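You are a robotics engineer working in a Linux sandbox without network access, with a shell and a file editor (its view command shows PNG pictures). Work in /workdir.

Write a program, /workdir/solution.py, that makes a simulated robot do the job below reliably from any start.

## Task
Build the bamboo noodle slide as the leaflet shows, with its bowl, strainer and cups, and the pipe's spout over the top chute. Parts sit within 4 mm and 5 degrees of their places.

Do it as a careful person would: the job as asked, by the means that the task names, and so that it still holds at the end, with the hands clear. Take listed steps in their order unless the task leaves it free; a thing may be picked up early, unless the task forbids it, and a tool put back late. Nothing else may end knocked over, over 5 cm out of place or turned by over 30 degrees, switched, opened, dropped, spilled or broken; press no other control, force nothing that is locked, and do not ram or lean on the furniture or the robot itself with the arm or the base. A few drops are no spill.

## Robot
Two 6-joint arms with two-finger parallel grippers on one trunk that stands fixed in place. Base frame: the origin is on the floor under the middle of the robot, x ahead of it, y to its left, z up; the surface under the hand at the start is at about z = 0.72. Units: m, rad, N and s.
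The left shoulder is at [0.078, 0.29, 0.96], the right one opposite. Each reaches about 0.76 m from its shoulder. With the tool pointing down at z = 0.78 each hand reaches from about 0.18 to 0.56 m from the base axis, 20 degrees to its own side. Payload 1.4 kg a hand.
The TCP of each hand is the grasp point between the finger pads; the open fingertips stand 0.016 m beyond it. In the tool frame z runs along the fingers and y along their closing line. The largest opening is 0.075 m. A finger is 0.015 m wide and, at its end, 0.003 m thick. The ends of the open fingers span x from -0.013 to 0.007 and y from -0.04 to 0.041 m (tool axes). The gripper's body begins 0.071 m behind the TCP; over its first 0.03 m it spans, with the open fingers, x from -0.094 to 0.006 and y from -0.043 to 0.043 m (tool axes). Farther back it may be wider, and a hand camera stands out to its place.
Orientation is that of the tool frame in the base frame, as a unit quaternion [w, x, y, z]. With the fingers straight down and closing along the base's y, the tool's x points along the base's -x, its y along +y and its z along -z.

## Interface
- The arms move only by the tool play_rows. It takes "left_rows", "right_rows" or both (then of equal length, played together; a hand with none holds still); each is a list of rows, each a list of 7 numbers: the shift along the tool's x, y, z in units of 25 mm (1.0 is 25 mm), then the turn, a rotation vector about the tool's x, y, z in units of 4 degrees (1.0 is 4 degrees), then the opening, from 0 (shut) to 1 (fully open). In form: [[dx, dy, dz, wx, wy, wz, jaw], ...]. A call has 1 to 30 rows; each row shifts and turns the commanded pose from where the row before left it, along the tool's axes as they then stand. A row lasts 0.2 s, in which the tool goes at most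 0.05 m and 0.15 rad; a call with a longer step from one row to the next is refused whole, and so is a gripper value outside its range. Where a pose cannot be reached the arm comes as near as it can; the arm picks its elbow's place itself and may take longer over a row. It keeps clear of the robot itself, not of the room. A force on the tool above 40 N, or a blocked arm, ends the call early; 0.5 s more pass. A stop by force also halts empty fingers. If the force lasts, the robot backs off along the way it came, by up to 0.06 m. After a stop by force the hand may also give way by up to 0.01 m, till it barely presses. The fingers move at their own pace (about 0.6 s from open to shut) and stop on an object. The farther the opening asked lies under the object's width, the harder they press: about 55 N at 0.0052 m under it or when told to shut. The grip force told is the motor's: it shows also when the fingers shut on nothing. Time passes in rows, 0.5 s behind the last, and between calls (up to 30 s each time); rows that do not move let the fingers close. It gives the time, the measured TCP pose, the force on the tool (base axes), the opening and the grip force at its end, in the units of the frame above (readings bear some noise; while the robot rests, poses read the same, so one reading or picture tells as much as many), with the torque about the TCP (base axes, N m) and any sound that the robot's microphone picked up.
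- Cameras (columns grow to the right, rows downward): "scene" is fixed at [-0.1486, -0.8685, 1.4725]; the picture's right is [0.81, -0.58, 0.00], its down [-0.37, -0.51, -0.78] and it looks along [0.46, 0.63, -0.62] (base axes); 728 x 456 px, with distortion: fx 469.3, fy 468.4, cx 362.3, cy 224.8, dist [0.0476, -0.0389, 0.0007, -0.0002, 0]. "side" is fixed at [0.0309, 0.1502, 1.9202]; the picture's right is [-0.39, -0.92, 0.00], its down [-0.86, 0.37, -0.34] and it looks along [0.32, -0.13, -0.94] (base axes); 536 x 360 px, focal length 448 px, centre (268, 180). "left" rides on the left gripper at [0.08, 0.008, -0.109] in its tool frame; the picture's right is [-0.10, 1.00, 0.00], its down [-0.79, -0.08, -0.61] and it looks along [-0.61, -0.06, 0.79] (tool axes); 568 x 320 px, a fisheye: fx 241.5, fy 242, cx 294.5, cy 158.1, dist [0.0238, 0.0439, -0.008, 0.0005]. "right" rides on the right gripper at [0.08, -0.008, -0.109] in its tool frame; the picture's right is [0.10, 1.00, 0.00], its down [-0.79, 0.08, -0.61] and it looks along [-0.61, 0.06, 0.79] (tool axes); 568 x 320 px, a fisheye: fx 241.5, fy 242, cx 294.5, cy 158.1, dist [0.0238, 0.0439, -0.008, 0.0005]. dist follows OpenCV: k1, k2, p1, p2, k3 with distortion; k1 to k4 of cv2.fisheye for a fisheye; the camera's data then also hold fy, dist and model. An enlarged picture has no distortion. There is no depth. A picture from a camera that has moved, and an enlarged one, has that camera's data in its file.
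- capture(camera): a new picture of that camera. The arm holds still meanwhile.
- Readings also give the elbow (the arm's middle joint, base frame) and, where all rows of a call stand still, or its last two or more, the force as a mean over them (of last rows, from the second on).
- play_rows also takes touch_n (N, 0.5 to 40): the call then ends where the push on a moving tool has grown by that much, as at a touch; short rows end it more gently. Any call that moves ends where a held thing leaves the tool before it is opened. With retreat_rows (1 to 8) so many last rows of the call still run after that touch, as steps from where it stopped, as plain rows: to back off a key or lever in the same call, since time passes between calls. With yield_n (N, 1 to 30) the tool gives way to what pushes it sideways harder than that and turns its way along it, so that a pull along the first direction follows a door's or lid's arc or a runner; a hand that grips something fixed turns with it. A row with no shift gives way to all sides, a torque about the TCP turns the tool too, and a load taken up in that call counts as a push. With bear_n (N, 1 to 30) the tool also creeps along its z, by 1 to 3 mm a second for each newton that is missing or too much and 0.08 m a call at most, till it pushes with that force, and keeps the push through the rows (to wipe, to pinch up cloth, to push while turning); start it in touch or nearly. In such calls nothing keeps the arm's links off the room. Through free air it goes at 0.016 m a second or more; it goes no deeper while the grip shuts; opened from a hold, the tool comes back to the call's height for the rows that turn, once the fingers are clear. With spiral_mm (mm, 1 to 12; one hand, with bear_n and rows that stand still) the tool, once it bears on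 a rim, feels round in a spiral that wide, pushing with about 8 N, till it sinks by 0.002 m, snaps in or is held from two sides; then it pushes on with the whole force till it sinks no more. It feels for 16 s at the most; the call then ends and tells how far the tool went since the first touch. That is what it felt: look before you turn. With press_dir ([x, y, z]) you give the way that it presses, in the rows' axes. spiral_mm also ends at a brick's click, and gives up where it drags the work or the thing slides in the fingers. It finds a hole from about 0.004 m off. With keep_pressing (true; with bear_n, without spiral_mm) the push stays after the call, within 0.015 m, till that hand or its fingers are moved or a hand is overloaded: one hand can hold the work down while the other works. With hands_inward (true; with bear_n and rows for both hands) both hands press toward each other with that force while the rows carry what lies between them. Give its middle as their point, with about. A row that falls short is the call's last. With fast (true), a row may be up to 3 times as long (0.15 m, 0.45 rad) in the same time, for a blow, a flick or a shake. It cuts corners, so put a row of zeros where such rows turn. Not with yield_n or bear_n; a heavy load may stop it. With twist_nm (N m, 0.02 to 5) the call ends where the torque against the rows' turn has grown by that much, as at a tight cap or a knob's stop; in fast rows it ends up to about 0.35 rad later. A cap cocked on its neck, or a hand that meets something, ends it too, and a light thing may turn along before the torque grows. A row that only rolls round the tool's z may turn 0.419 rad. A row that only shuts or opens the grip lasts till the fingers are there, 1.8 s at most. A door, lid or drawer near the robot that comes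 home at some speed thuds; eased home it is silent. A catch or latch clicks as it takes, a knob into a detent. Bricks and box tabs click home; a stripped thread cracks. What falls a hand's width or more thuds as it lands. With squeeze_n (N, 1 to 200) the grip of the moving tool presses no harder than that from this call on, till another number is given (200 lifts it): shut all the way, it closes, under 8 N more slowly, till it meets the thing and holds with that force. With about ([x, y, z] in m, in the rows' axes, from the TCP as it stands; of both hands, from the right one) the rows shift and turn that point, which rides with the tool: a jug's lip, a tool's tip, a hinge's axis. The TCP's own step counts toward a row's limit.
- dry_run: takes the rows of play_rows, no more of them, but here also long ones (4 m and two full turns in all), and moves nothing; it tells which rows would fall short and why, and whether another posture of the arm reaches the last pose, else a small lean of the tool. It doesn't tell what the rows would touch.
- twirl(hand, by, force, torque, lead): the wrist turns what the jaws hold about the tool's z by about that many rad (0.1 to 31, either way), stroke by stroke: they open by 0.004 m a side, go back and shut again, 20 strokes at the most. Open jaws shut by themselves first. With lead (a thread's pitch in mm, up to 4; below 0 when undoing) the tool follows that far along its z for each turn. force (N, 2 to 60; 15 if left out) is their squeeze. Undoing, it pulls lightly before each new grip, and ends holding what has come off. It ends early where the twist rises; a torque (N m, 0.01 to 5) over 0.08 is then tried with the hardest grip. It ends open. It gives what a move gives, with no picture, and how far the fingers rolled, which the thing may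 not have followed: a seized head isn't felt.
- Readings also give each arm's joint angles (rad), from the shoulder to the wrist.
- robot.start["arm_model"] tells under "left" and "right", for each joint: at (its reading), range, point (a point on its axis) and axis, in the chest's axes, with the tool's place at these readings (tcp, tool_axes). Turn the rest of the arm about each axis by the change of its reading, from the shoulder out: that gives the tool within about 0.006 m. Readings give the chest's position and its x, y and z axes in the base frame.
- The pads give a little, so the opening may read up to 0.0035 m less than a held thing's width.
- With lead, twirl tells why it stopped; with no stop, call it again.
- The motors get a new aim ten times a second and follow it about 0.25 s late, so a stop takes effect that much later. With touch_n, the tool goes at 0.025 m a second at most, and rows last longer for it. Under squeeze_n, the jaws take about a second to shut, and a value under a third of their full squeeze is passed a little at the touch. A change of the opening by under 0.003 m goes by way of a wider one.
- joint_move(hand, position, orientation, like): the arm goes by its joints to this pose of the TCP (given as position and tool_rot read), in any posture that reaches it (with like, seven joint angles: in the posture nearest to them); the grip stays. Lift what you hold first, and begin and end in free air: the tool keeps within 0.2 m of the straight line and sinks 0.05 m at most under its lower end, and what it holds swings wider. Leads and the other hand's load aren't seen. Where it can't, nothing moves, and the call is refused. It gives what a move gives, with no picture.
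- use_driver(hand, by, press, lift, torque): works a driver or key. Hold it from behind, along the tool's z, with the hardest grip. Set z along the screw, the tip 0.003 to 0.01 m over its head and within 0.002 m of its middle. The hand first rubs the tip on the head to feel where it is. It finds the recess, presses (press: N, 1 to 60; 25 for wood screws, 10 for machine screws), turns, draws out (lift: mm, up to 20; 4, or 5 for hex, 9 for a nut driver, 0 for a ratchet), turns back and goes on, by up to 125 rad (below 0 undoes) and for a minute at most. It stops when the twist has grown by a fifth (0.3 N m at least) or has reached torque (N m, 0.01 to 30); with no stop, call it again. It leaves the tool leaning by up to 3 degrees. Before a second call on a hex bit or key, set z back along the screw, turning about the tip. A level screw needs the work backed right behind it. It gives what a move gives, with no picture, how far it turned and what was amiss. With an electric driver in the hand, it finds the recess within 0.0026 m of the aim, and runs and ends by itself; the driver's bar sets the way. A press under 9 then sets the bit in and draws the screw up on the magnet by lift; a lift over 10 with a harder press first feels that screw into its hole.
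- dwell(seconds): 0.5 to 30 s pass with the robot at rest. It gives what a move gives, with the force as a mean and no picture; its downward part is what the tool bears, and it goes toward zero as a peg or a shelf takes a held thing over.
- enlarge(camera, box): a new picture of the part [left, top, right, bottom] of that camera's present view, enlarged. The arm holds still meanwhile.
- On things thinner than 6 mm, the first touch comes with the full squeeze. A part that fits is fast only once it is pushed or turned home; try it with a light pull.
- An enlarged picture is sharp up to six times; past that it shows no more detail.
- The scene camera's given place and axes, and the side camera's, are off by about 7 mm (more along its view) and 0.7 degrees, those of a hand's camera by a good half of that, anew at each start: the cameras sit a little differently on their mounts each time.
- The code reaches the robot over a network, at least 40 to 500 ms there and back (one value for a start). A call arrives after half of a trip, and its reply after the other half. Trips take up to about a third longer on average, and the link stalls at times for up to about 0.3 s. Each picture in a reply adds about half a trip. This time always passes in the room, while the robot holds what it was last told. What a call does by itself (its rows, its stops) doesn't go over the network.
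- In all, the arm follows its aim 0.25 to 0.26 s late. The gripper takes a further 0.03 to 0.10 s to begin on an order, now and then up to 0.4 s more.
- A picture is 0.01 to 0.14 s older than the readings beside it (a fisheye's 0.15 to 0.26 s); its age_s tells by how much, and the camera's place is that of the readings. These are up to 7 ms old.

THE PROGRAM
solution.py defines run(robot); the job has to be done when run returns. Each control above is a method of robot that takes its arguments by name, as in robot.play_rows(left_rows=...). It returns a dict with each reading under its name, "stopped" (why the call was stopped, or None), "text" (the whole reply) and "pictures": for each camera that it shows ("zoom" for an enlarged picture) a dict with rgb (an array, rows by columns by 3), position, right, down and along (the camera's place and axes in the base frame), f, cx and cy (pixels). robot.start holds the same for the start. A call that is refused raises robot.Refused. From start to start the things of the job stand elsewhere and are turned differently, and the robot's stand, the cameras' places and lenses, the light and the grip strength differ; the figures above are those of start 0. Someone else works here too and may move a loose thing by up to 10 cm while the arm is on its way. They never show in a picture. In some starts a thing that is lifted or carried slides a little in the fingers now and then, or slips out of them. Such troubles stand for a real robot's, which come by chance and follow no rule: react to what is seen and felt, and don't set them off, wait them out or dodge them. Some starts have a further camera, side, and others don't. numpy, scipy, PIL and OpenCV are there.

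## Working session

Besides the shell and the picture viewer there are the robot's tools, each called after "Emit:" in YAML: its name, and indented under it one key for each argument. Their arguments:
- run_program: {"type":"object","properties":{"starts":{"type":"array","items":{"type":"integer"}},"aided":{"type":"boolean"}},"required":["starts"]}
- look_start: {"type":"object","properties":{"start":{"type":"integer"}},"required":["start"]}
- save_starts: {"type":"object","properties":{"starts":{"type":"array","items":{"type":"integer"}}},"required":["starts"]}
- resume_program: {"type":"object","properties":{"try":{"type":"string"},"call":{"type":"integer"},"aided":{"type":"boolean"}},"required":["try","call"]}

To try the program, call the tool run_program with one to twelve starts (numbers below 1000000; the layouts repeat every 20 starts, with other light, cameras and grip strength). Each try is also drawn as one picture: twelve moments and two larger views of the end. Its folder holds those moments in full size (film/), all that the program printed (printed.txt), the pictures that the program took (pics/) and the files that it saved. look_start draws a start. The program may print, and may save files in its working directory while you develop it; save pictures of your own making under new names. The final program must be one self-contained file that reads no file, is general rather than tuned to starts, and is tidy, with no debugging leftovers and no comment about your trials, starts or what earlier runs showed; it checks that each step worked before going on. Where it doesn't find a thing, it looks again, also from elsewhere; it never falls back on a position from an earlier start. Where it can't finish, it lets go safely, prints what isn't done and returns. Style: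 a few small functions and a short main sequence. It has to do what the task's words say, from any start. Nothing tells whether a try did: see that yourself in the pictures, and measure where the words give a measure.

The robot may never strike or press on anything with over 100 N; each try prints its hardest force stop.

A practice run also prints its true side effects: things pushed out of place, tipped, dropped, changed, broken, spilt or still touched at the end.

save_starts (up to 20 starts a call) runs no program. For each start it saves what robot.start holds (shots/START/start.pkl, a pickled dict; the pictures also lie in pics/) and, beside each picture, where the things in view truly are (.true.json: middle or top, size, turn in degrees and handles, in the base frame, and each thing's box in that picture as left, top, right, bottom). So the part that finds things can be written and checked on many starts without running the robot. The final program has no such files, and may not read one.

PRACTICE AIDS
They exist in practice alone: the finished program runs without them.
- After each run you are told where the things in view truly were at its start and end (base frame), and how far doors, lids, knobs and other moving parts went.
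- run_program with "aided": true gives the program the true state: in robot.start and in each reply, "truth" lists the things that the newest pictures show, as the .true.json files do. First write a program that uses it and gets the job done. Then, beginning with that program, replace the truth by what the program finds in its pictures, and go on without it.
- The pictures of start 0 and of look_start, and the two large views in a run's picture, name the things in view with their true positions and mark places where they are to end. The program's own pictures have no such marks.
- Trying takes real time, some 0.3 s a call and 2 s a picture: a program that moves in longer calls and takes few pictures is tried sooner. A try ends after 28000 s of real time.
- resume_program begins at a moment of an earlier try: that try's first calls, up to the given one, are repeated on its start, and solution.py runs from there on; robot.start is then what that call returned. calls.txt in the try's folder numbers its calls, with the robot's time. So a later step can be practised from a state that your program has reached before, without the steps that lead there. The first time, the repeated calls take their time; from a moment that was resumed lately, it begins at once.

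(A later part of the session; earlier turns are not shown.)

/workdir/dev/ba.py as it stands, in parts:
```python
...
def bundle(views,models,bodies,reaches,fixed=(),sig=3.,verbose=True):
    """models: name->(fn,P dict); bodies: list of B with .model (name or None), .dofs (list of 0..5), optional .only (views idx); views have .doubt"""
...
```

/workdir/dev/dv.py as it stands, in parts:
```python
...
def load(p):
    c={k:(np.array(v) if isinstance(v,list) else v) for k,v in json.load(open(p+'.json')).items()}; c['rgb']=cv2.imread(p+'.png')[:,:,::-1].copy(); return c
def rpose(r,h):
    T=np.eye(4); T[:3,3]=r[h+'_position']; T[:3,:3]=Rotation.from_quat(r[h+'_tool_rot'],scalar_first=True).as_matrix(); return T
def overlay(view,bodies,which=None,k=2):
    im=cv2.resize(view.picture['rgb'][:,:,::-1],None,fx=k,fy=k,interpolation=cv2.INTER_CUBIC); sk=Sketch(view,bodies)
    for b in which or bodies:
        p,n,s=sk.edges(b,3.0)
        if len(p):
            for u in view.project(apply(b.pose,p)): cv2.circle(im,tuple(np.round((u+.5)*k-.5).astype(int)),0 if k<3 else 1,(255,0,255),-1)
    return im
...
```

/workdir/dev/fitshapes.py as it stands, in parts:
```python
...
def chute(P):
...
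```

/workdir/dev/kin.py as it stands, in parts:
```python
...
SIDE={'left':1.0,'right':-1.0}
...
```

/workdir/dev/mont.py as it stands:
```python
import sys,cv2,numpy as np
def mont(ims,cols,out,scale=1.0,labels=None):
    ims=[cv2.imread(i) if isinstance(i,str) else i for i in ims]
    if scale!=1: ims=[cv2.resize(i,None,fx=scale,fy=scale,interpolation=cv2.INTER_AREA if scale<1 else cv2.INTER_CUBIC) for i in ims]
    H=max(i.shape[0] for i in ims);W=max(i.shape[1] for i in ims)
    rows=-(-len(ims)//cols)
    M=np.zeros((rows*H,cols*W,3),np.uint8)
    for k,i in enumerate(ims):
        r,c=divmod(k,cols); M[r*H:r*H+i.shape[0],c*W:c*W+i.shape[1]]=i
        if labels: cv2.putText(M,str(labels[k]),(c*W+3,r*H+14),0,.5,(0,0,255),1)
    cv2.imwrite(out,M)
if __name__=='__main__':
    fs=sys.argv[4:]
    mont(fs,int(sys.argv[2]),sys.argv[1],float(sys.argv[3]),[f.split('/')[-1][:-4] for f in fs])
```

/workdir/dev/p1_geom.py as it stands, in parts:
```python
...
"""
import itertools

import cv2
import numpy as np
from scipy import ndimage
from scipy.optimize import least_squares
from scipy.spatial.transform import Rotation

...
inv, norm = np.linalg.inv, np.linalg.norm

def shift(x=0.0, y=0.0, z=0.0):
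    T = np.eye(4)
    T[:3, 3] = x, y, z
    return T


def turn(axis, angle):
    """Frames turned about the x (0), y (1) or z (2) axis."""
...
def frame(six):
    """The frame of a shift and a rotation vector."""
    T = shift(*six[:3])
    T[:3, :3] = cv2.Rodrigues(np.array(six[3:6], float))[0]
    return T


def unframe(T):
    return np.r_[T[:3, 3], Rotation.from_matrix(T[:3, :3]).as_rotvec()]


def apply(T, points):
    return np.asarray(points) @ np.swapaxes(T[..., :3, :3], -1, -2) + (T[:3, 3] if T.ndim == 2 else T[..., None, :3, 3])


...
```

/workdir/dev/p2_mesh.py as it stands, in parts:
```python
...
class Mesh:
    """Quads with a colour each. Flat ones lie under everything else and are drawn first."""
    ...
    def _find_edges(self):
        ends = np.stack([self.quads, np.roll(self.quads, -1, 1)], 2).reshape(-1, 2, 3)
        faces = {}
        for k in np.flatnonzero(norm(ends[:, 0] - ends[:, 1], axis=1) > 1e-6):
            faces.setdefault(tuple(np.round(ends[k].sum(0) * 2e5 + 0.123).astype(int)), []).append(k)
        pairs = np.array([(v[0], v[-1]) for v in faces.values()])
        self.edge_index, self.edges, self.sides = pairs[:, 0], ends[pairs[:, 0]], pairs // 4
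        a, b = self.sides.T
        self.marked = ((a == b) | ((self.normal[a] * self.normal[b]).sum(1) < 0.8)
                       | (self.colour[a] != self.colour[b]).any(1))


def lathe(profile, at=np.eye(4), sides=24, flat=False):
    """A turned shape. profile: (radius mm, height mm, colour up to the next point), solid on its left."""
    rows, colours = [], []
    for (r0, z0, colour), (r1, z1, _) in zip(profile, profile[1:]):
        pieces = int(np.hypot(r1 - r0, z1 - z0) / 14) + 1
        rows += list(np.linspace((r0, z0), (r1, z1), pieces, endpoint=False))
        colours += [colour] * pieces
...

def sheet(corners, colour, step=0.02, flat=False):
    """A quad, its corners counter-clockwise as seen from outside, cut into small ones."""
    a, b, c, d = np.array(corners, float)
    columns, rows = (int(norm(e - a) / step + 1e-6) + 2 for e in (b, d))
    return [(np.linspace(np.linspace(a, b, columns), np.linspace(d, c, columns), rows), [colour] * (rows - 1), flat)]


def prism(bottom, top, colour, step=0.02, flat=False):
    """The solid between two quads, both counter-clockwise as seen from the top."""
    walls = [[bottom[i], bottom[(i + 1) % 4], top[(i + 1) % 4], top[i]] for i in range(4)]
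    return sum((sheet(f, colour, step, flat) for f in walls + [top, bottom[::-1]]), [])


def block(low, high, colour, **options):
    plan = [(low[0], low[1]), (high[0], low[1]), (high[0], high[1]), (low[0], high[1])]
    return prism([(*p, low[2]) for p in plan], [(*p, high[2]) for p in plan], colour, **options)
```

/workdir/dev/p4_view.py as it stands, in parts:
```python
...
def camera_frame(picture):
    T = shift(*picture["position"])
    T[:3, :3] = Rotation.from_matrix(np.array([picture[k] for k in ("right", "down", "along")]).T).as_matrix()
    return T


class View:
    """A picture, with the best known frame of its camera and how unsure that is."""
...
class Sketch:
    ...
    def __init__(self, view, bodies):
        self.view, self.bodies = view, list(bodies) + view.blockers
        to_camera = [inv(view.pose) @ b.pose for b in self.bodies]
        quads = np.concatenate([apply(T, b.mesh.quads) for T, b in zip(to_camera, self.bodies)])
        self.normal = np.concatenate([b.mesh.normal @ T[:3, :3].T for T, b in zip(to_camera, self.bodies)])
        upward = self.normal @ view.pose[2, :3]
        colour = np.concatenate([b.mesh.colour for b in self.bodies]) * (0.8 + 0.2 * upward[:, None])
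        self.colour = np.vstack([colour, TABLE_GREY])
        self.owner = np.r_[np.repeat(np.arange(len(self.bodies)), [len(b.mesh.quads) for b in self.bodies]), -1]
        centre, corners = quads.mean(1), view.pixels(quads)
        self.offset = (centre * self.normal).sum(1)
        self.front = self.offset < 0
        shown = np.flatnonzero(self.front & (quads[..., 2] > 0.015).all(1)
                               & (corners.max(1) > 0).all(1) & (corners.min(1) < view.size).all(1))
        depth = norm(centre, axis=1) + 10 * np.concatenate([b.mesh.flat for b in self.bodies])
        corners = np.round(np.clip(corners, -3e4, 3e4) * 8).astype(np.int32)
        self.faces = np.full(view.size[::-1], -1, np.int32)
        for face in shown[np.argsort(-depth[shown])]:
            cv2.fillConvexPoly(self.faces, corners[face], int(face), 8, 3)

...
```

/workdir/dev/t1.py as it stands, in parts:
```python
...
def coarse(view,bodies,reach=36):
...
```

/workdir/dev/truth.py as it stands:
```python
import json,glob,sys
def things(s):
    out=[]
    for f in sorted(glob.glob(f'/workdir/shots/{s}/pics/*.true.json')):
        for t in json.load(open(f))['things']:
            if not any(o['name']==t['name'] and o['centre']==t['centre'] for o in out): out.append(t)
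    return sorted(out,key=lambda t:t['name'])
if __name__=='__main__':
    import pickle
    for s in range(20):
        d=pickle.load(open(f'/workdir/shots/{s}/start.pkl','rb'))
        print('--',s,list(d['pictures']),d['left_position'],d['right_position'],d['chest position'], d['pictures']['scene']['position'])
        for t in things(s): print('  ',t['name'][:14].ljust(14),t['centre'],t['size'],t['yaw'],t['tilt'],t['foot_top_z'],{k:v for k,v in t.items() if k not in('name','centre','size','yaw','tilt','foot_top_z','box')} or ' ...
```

View /workdir/v/m.png

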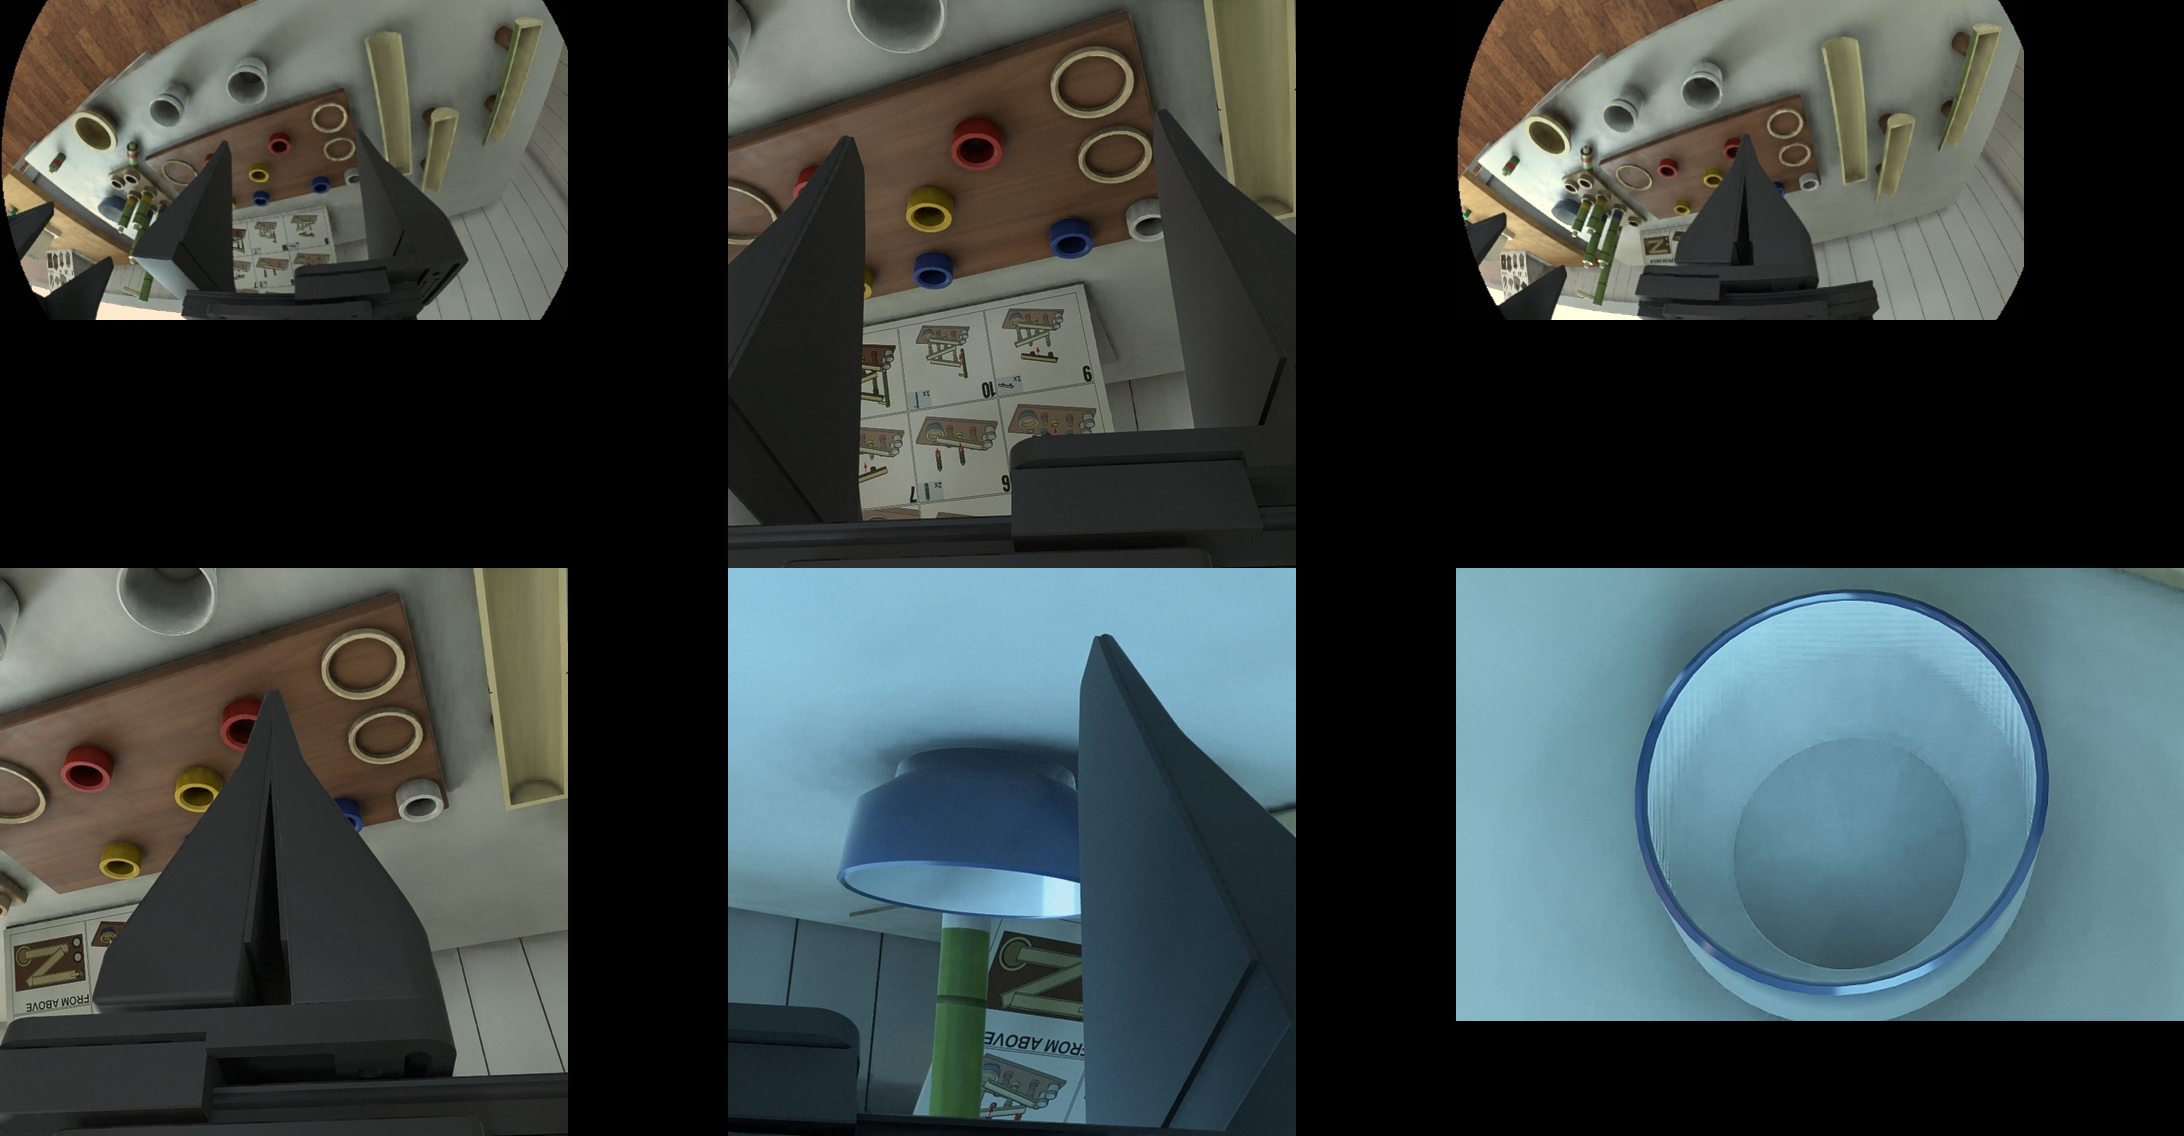

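```bash
cd /workdir/dev; cat > fs4.py <<'E'
from fitshapes import *
ZS=(16,4,-12,-28,-46,-58)
def fingers(P,gap=75):
    g=[]
    for s in(1,-1):
        rects=[np.array([(a,s*(gap/2+c),z),(b,s*(gap/2+c),z),(b,s*(gap/2+d),z),(a,s*(gap/2+d),z)][::s])/1000 for z,a,b,c,d in zip(ZS,P['back'],P['front'],P['inner'],P['outer'])]
        for hi,lo in zip(rects,rects[1:]): g+=[x for i in range(4) for x in sheet([lo[i],lo[(i+1)%4],hi[(i+1)%4],hi[i]],(60,60,60),1)]
        g+=sheet(rects[0],(60,60,60),1)
    return g
P=dict(back=(-4,-15,-30,-45,-94,-94),front=(7,7,7,7,7,7),inner=(0,0,.6,1.8,3,3),outer=(2.5,5,9,15,24,24))
views,bs=[],[]
def add(p,T,d=(.003,.007)):
    v=View(p,doubt=d); v.k=max(1,p['f']/500); b=B(None,T); b.model='f'; b.dofs=[]; b.only=[len(views)]; views.append(v); bs.append(b)
for s in range(20):
    d=pickle.load(open(f'/workdir/shots/{s}/start.pkl','rb'))
    for h in SIDE: add(d['pictures'][h],rpose(d,h))
L=pickle.load(open('/workdir/runs/006_start4/log.pkl','rb'))
for i in(32,12,17,18,20,21,24,26,27): add(L[i]['pic'],rpose(L[i]['r'],L[i]['cam']))
for i in(29,30,33,34,35,36,9): 
    add(L[i]['pic'],rpose(L[i]['r'],'left' if i>9 else 'right') if i>9 else rpose(pickle.load(open(f'/workdir/shots/4/start.pkl','rb')),'right'),(.02,.05)); views[-1].k=3
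for v,b in zip(views,bs):
    b.mesh=Mesh(fingers(P)); 
    if v.doubt[0]>.01: coarse(v,[b],60)
M_=dict(f=(fingers,P))
bundle(views,M_,bs,[8,8,6,6,4,4,3,3,2,2],[('f','inner',0),('f','inner',1),('f','front',0)],sig=2)
d=np.array([unframe(inv(camera_frame(v.picture))@v.pose) for v in views[:40]])*1e3; print(d.mean(0),d.std(0))
mont([overlay(views[i],[bs[i]],k=1) for i in(0,3,40,41,49,51,53,50,52)],3,'/workdir/v/m.png',.9)
E
python fs4.py
```

```text
rms 0.45 merit 0.25
f dict(back=(-3.58, -14.47, -29.4, -44.92, -86.47, -86.15),front=(7.0, 6.86, 6.53, 4.92, 5.29, 12.7),inner=(0.0, 0.0, 1.02, 2.21, 4.67, 0.4),outer=(2.66, 4.72, 8.44, 17.14, 24.06, 19.41))
[ 0.1245 -1.5692  1.43    0.7726  0.4019  0.4418] [1.8216 1.9602 3.6797 1.3949 1.8703 2.4663]
```

View /workdir/v/m.png

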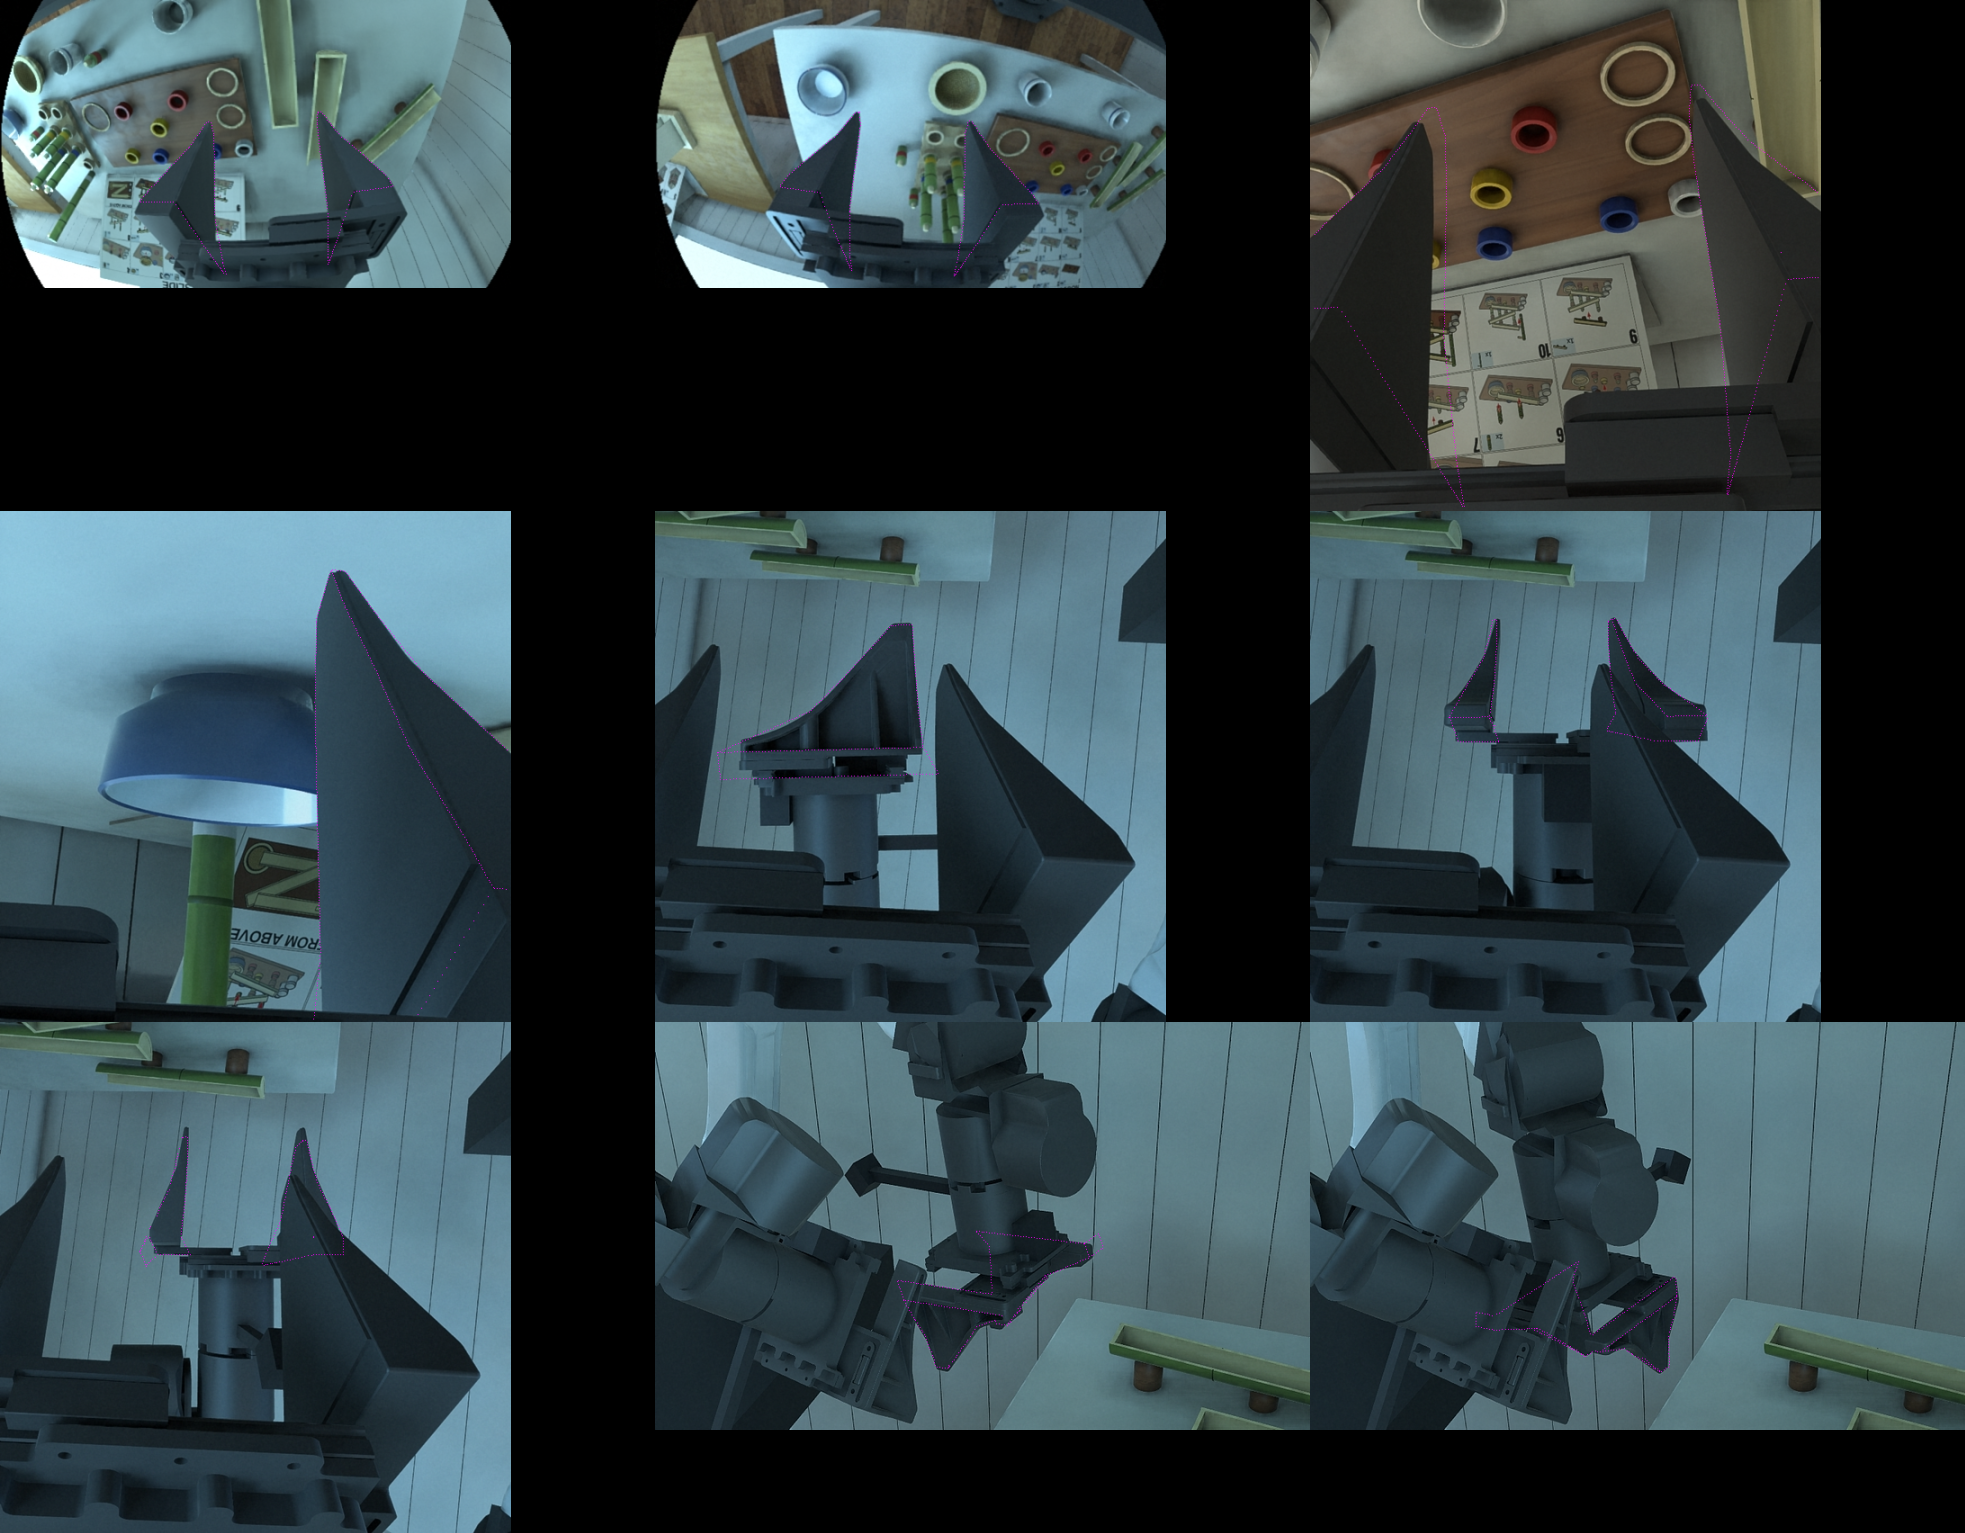

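```bash
cd /workdir/dev; sed -i 's/if v.doubt\[0\]>.01: coarse(v,\[b\],60)/if v.doubt[0]>.01: coarse(v,[b],60)/; s/,(.f.,.front.,0)\]/,("f","front",5),("f","inner",5),("f","outer",5),("f","back",5)]/; s/for i in(32,12,/for i in(12,/' fs4.py; python fs4.py
```

```text
rms 0.44 merit 0.24
f dict(back=(-4.39, -15.61, -33.02, -50.14, -92.45, -94.0),front=(6.15, 5.92, 4.73, 3.43, 3.51, 7.0),inner=(0.0, 0.0, 1.55, 3.09, 4.98, 3.0),outer=(2.7, 4.81, 9.46, 17.81, 25.07, 24.0))
[ 0.1681 -0.8169  1.5069  0.3762  0.2192  0.3645] [1.8667 1.7546 3.0187 1.2542 1.8357 2.5589]
```

```bash
cd /workdir; df -h . /tmp | cat; du -sh runs/*; ls runs/006_start4 runs/006_start4/pics | head -40; head -20 runs/006_start4/calls.txt; cat runs/006_start4/pics/001*json | head -60; ls runs/006_start4/film
```

```text
Filesystem      Size  Used Avail Use% Mounted on
/dev/vda        252G  1.7G   80G   3% /
/dev/vda        252G  1.7G   80G   3% /
7.5M	runs/002_start0
7.2M	runs/003_start0
7.2M	runs/004_start0
50M	runs/005_start0
57M	runs/006_start4
6.6M	runs/007_start0
6.7M	runs/007_start6
23M	runs/008_start0
23M	runs/008_start6
runs/006_start4:
calls.txt
film
film.png
log.pkl
pics
printed.txt
solution.py

runs/006_start4/pics:
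000_left.json
000_left.png
000_right.json
000_right.png
000_scene.json
000_scene.png
000_side.json
000_side.png
001_zoom.json
001_zoom.png
002_zoom.json
002_zoom.png
003_zoom.json
003_zoom.png
004_zoom.json
004_zoom.png
005_zoom.json
005_zoom.png
006_zoom.json
006_zoom.png
007_zoom.json
007_zoom.png
008_zoom.json
008_zoom.png
009_zoom.json
009_zoom.png
010_zoom.json
010_zoom.png
011_zoom.json
011_zoom.png
1 0.1 s enlarge
2 0.3 s enlarge
3 0.5 s enlarge
4 0.7 s enlarge
5 0.9 s enlarge
6 1.1 s enlarge
7 1.2 s enlarge
8 1.4 s enlarge
9 1.6 s enlarge
10 1.8 s enlarge
11 2.0 s enlarge
12 4.5 s play_rows
13 7.1 s play_rows
14 7.2 s capture
15 7.4 s enlarge
16 7.6 s enlarge
17 7.8 s enlarge
18 8.0 s enlarge
19 10.7 s play_rows
20 14.1 s play_rows
{"position": [0.7357, -0.7445, 1.522], "right": [0.9425, 0.3341, 0.0], "down": [0.2364, -0.6669, -0.7067], "along": [-0.2361, 0.6661, -0.7075], "f": 3276.2, "cx": 593.5, "cy": -1061.2, "age_s": 0.034}00_0s.png
01_7s.png
02_14s.png
03_14s.png
04_22s.png
05_29s.png
06_36s.png
07_42s.png
08_49s.png
09_49s.png
10_57s.png
11_58s.png
```

```bash
cd /workdir; mkdir -p src; cp dev/p1_geom.py dev/p2_mesh.py dev/p4_view.py src/; cd src
python - <<'E'
s=open('p1_geom.py').read()
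s=s.replace('''    """The frame of a shift and a rotation vector."""
    T = shift(*six[:3])
    T[:3, :3] = cv2.Rodrigues(np.array(six[3:6], float))[0]
    return T


def unframe(T):
    return np.r_[T[:3, 3], Rotation.from_matrix(T[:3, :3]).as_rotvec()]
''','''    """Frames, each of a shift and a rotation vector."""
    six = np.array(six, float)
    T = np.zeros(six.shape[:-1] + (4, 4))
    T[..., :3, :3] = Rotation.from_rotvec(six[..., 3:]).as_matrix()
    T[..., :3, 3], T[..., 3, 3] = six[..., :3], 1
    return T


def unframe(T):
    return np.concatenate([T[..., :3, 3], Rotation.from_matrix(T[..., :3, :3]).as_rotvec()], -1)
''')
s=s.replace('''def shift(x=0.0, y=0.0, z=0.0):
    T = np.eye(4)
    T[:3, 3] = x, y, z
    return T
''','''def shift(x=0.0, y=0.0, z=0.0):
    T = np.zeros(np.broadcast(x, y, z).shape + (4, 4)) + np.eye(4)
    T[..., 0, 3], T[..., 1, 3], T[..., 2, 3] = x, y, z
    return T
''')
s=s.replace('''from scipy import ndimage
from scipy.optimize import least_squares
''','''from scipy.linalg import block_diag
from scipy.spatial import Delaunay, cKDTree
''').replace("import itertools\n","import functools\nimport itertools\n")
open('p1_geom.py','w').write(s)
s=open('p2_mesh.py').read()
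s=s.replace('''                       | (self.colour[a] != self.colour[b]).any(1))
''','''                       | (self.colour[a] != self.colour[b]).any(1))

    @functools.cache
    def cloud(self, spacing):
        """Points on the surface, about that far apart."""
        u, v = np.mgrid[0:1:6j, 0:1:6j].reshape(2, -1)
        points = (np.c_[(1 - u) * (1 - v), u * (1 - v), u * v, (1 - u) * v] @ self.quads).reshape(-1, 3)
        return points[np.unique(np.round(points / spacing), axis=0, return_index=True)[1]]
''')
s=s.replace('''def prism(bottom, top, colour, step=0.02, flat=False):
    """The solid between two quads, both counter-clockwise as seen from the top."""
    walls = [[bottom[i], bottom[(i + 1) % 4], top[(i + 1) % 4], top[i]] for i in range(4)]
    return sum((sheet(f, colour, step, flat) for f in walls + [top, bottom[::-1]]), [])


def block(low, high, colour, **options):
    plan = [(low[0], low[1]), (high[0], low[1]), (high[0], high[1]), (low[0], high[1])]
    return prism([(*p, low[2]) for p in plan], [(*p, high[2]) for p in plan], colour, **options)
''','''def stack(levels, colour, step=0.0207, flat=False):
    """The solid through rectangles, each given as (z, x from, x to, y from, y to) in mm, from below."""
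    rings = [np.array([(a, c, z), (b, c, z), (b, d, z), (a, d, z)]) / 1000 for z, a, b, c, d in levels]
    walls = [[low[i - 1], low[i], high[i], high[i - 1]] for low, high in zip(rings, rings[1:]) for i in range(4)]
    return sum((sheet(face, colour, step, flat) for face in walls + [rings[-1], rings[0][::-1]]), [])
''').replace("def sheet(corners, colour, step=0.02, flat=False):","def sheet(corners, colour, step, flat):")
open('p2_mesh.py','w').write(s)
E
cat > p3_shapes.py <<'E'
# ---------------------------------------------------------------- the kit (its measures are in mm)

TABLE = 0.72
GREY, WHITE, BLACK = (190, 190, 190), (195, 195, 195), (60, 60, 60)
WOOD, PALE, CREAM, BROWN, WICKER = (130, 95, 76), (215, 195, 155), (235, 220, 180), (100, 68, 48), (140, 118, 70)
GREEN, NODE, PITH, GLAZE = (110, 145, 68), (60, 85, 42), (165, 155, 105), (70, 90, 145)
BANDS = {"red": (180, 66, 62), "yellow": (225, 185, 70), "blue": (55, 80, 155), "pipe": WHITE}
LENGTHS = {"red": 44, "yellow": 94, "blue": 144, "pipe": 236}
DECKS = {"base": (400, 216, 19), "holder": (104, 220, 14)}
# Of two sockets, the first is under the closed end of their chute.
SOCKETS = {"red": [(-76.3, -54), (53.7, -54)], "yellow": [(97.8, 65.1), (-13.6, -1.7)],
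           "blue": [(-109.1, 75.7), (20.9, 75.7)], "pipe": [(-175.9, 75.7)]}
RINGS = {"cup": [(-165, -72.1), (-165, -2.1)], "bowl": [(142.4, -51)]}
HOLDER_SOCKETS = [(x, y) for x in (-29, 29) for y in (-87, -29, 29, 87)][:-1]
CHUTE_FEET = (-85, 45)
CHUTE_AXIS = shift(z=0.0465) @ turn(1, np.radians(5))
STRAINER_SEAT = 0.016
# Height, then back and front edge, then inner and outer face, in the tool's frame.
FINGER = np.array([(-58, -94, 5, 4, 25), (-46, -92, 4, 4, 25), (-28, -50, 4, 3, 17.8),
                   (-12, -33, 4.8, 1.5, 9.5), (4, -15.6, 5.9, 0, 4.8), (16, -4.4, 6.2, 0, 2.7)])


def dim(colour, share):
    return tuple(share * c for c in colour)


def spot(xy, z=0.0):
    return shift(xy[0] / 1000, xy[1] / 1000, z / 1000)


def ring(xy, outer, inner, foot, top, colour):
    return lathe([(outer, foot, colour), (outer, top, colour), (inner, top, dim(colour, 0.75)), (inner, foot, None)], spot(xy))


def base_shape():
    grids = stack([(2, -200, 200, -108, 108), (17, -200, 200, -108, 108), (19, -198, 198, -106, 106)], WOOD, flat=True)
    for kind, colour in BANDS.items():
        for xy in SOCKETS[kind]:
            grids += lathe([(18, 19, colour), (18, 35, colour), (13.9, 35, colour), (12.4, 33.5, dim(colour, 0.5)),
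                            (12.4, 19, dim(WOOD, 0.3)), (0, 19, None)], spot(xy))
    for kind, outer in (("cup", 27.1), ("bowl", 38.1)):
        for xy in RINGS[kind]:
            grids += ring(xy, outer, outer - 4.7, 19, 24, PALE)
    return grids


def holder_shape():
    deck = stack([(0, -52, 52, -110, 110), (14, -52, 52, -110, 110)], PALE, flat=True)
    return sum((ring(xy, 18, 13.5, 14, 28, PALE) for xy in HOLDER_SOCKETS), deck)


def cane_shape(kind):
    top = LENGTHS[kind]
    profile = [(0, 0, GREEN), (10.4, 0, GREEN), (12, 3.5, GREEN), (12, 22, BANDS[kind]), (12, 36, GREEN)]
    for z in range(70, top - 10, 55):
        profile += [(12, z - 2, NODE), (12, z + 2, GREEN)]
    if kind != "pipe":
        return lathe(profile + [(12, top, GREEN), (6, top, CREAM), (6, top + 9, CREAM), (4, top + 11.5, CREAM), (0, top + 11.5, None)])
    spout = lathe([(6.6, 9, CREAM), (6.6, 57.7, CREAM), (0, 57.7, None)], shift(z=0.2235) @ turn(1, np.radians(99)), 16)
    return lathe(profile + [(12, top, GREEN), (0, top, None)]) + spout


def cup_shape():
    return lathe([(0, 0, WHITE), (21.2, 0, WHITE), (24.7, 36, BANDS["blue"]), (25.2, 42, WHITE), (26, 50, dim(WHITE, 1.15)),
                  (22.9, 50, dim(WHITE, 0.75)), (18.1, 5, dim(WHITE, 0.5)), (0, 5, None)], sides=32)


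def bowl_shape():
    return lathe([(0, 0, GLAZE), (32.5, 0, GLAZE), (32.5, 7, GLAZE), (41, 9, GLAZE), (49, 42, GLAZE),
                  (46, 42, (190, 195, 210)), (28.5, 4.5, (150, 150, 160)), (0, 4.5, None)], sides=32)


def strainer_shape():
    return lathe([(0, 0, WICKER), (28.6, 0, WICKER), (36.4, 12, WICKER), (43.2, 26, PALE), (50, 26, PALE), (50, 34, CREAM),
                  (39.6, 34, dim(PALE, 0.8)), (39.6, 26.5, WICKER), (32.4, 14, WICKER), (26.6, 3, WICKER), (0, 3, None)], sides=32)


def chute_shape():
    """A sloping half pipe on two feet, closed at its upper end."""
    angle = np.linspace(0, np.pi, 13)

    def arc(radius, x, depth=1):
        return apply(CHUTE_AXIS, np.c_[x + 0 * angle, -radius * np.cos(angle), -depth * radius * np.sin(angle)] / 1000)

    xs = np.r_[np.linspace(-125, -10.8, 9), np.linspace(-9.2, 125, 10)]
    outer, inner = np.array([arc(23, x) for x in xs]), np.array([arc(19, max(x, -120.4)) for x in xs])
    skin = [*outer, *inner[::-1], arc(19, -120.4, 0), arc(23, -125, 0), outer[0]]
    grids = [(np.array(skin), [GREEN] * 8 + [NODE] + [GREEN] * 9 + [PALE] + [PITH] * 18 + [dim(PITH, 0.8), PALE, PALE], False),
             (np.array([outer[:, 0], inner[:, 0]]), [PALE], False), (np.array([inner[:, -1], outer[:, -1]]), [PALE], False)]
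    for x in CHUTE_FEET:
        grids += lathe([(7, 8, dim(BROWN, 0.4)), (7, 0, BROWN), (15.6, 0, BROWN), (15.6, 26.5 - 0.0875 * x, None)], spot((x, 0)))
    return grids


SHAPES = {"base": base_shape, "holder": holder_shape, "cup": cup_shape, "bowl": bowl_shape, "strainer": strainer_shape,
          "chute": chute_shape, **{kind: functools.partial(cane_shape, kind) for kind in LENGTHS}}
MESHES = {kind: Mesh(shape()) for kind, shape in SHAPES.items()}
ROUND = ("cup", "bowl", "strainer", "red", "yellow", "blue")

# ---------------------------------------------------------------- the robot's shape

# Link, the two ends in that link's frame (mm), radius (mm), colour.
LIMBS = [(1, (0, 0, 20), (0, 0, 264), 42, WHITE), (2, (-60, 0, 10), (-60, 0, 245), 38, WHITE),
         (3, (0, 0, 0), (0, 0, 74), 36, BLACK), (3, (0, 0, 74), (-56, 0, 74), 38, BLACK),
         (5, (-44, 0, -170), (-44, 0, -100), 32, BLACK), (5, (-20, 0, -118), (75, 0, -118), 10, BLACK),
         (5, (86, -8, -118), (86, 8, -118), 19, BLACK)]
SLAB = (-0.085, -0.435, 0.80), (0.165, 0.435, 0.862)


def limb_mesh(a, b, radius, colour):
    along = np.subtract(b, a)
    axes = Rotation.align_vectors(along, Z)[0].as_rotvec()
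    end, reach = norm(along), 0.7 * radius
    return Mesh(lathe([(0, -reach, colour), (radius, -reach, colour), (radius, end + reach, colour), (0, end + reach, None)],
                      frame([*np.divide(a, 1000), *axes]), 10))


@functools.cache
def hand_mesh(gap_mm):
    """The fingers at that opening, on their rack."""
    grids = stack([(-82, -94, 6, -43, 43), (-71, -94, 6, -50, 50), (-58, -94, 6, -50, 50)], BLACK, 0.03)
    for side in (1, -1):
        grids += stack([(z, back, front, *sorted(side * (gap_mm / 2 + np.array(faces)))) for z, back, front, *faces in FINGER], BLACK, 1)
    return Mesh(grids)


@functools.cache
def hand_balls(gap_mm):
    """Balls that fill the fingers and their rack, as rows of x, y, z and radius in the tool's frame."""
    balls = [(x, y, -69, 14) for x in np.linspace(-83, -5, 5) for y in np.linspace(-50, 50, 6)]
    for z in (14, 9, 3, -4, -12, -21, -30, -39, -48):
        back, front, inner, outer = (np.interp(z, FINGER[:, 0], column) for column in FINGER.T[1:])
        radius = max(2.5, (outer - inner) / 2)
        for x in np.linspace(back + radius, front - radius, int((front - back) / (radius + 3.5)) + 1):
            balls += [(x, side * (gap_mm / 2 + inner + radius), z, radius) for side in (1, -1)]
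    return np.array(balls) / 1000


LIMB_MESHES = [limb_mesh(*limb[1:]) for limb in LIMBS]
LIMB_BALLS = [(link, np.linspace((*a, radius), (*b, radius), int(norm(np.subtract(b, a)) / radius) + 2) / 1000)
              for link, a, b, radius, _ in LIMBS]


E
sed -i 's/TABLE_GREY/GREY/' p4_view.py; cat > /workdir/dev/sv.py <<'E'
import json,pickle,glob,sys,os,time
sys.path.insert(0,'/workdir/dev')
for _f in sorted(glob.glob('/workdir/src/p[0-9]*_*.py')): exec(compile(open(_f).read(),_f,'exec'))
from mont import mont
from truth import things
np.set_printoptions(precision=4,suppress=True,linewidth=190)
E
cd ../dev; python -c "
import time;t=time.time()
from sv import *
print(time.time()-t,{k:(len(m.quads),len(m.cloud(.004))) for k,m in MESHES.items()},len(hand_balls(40)),[len(b) for _,b in LIMB_BALLS],time.time()-t)"
```

```text
0.8138937950134277 {'base': (1956, 14295), 'holder': (1006, 4259), 'cup': (448, 1086), 'bowl': (480, 2098), 'strainer': (512, 1870), 'chute': (732, 3029), 'red': (264, 362), 'yellow': (384, 666), 'blue': (504, 962), 'pipe': (680, 1653)} 122 [7, 8, 4, 3, 4, 11, 2] 0.974602460861206
```

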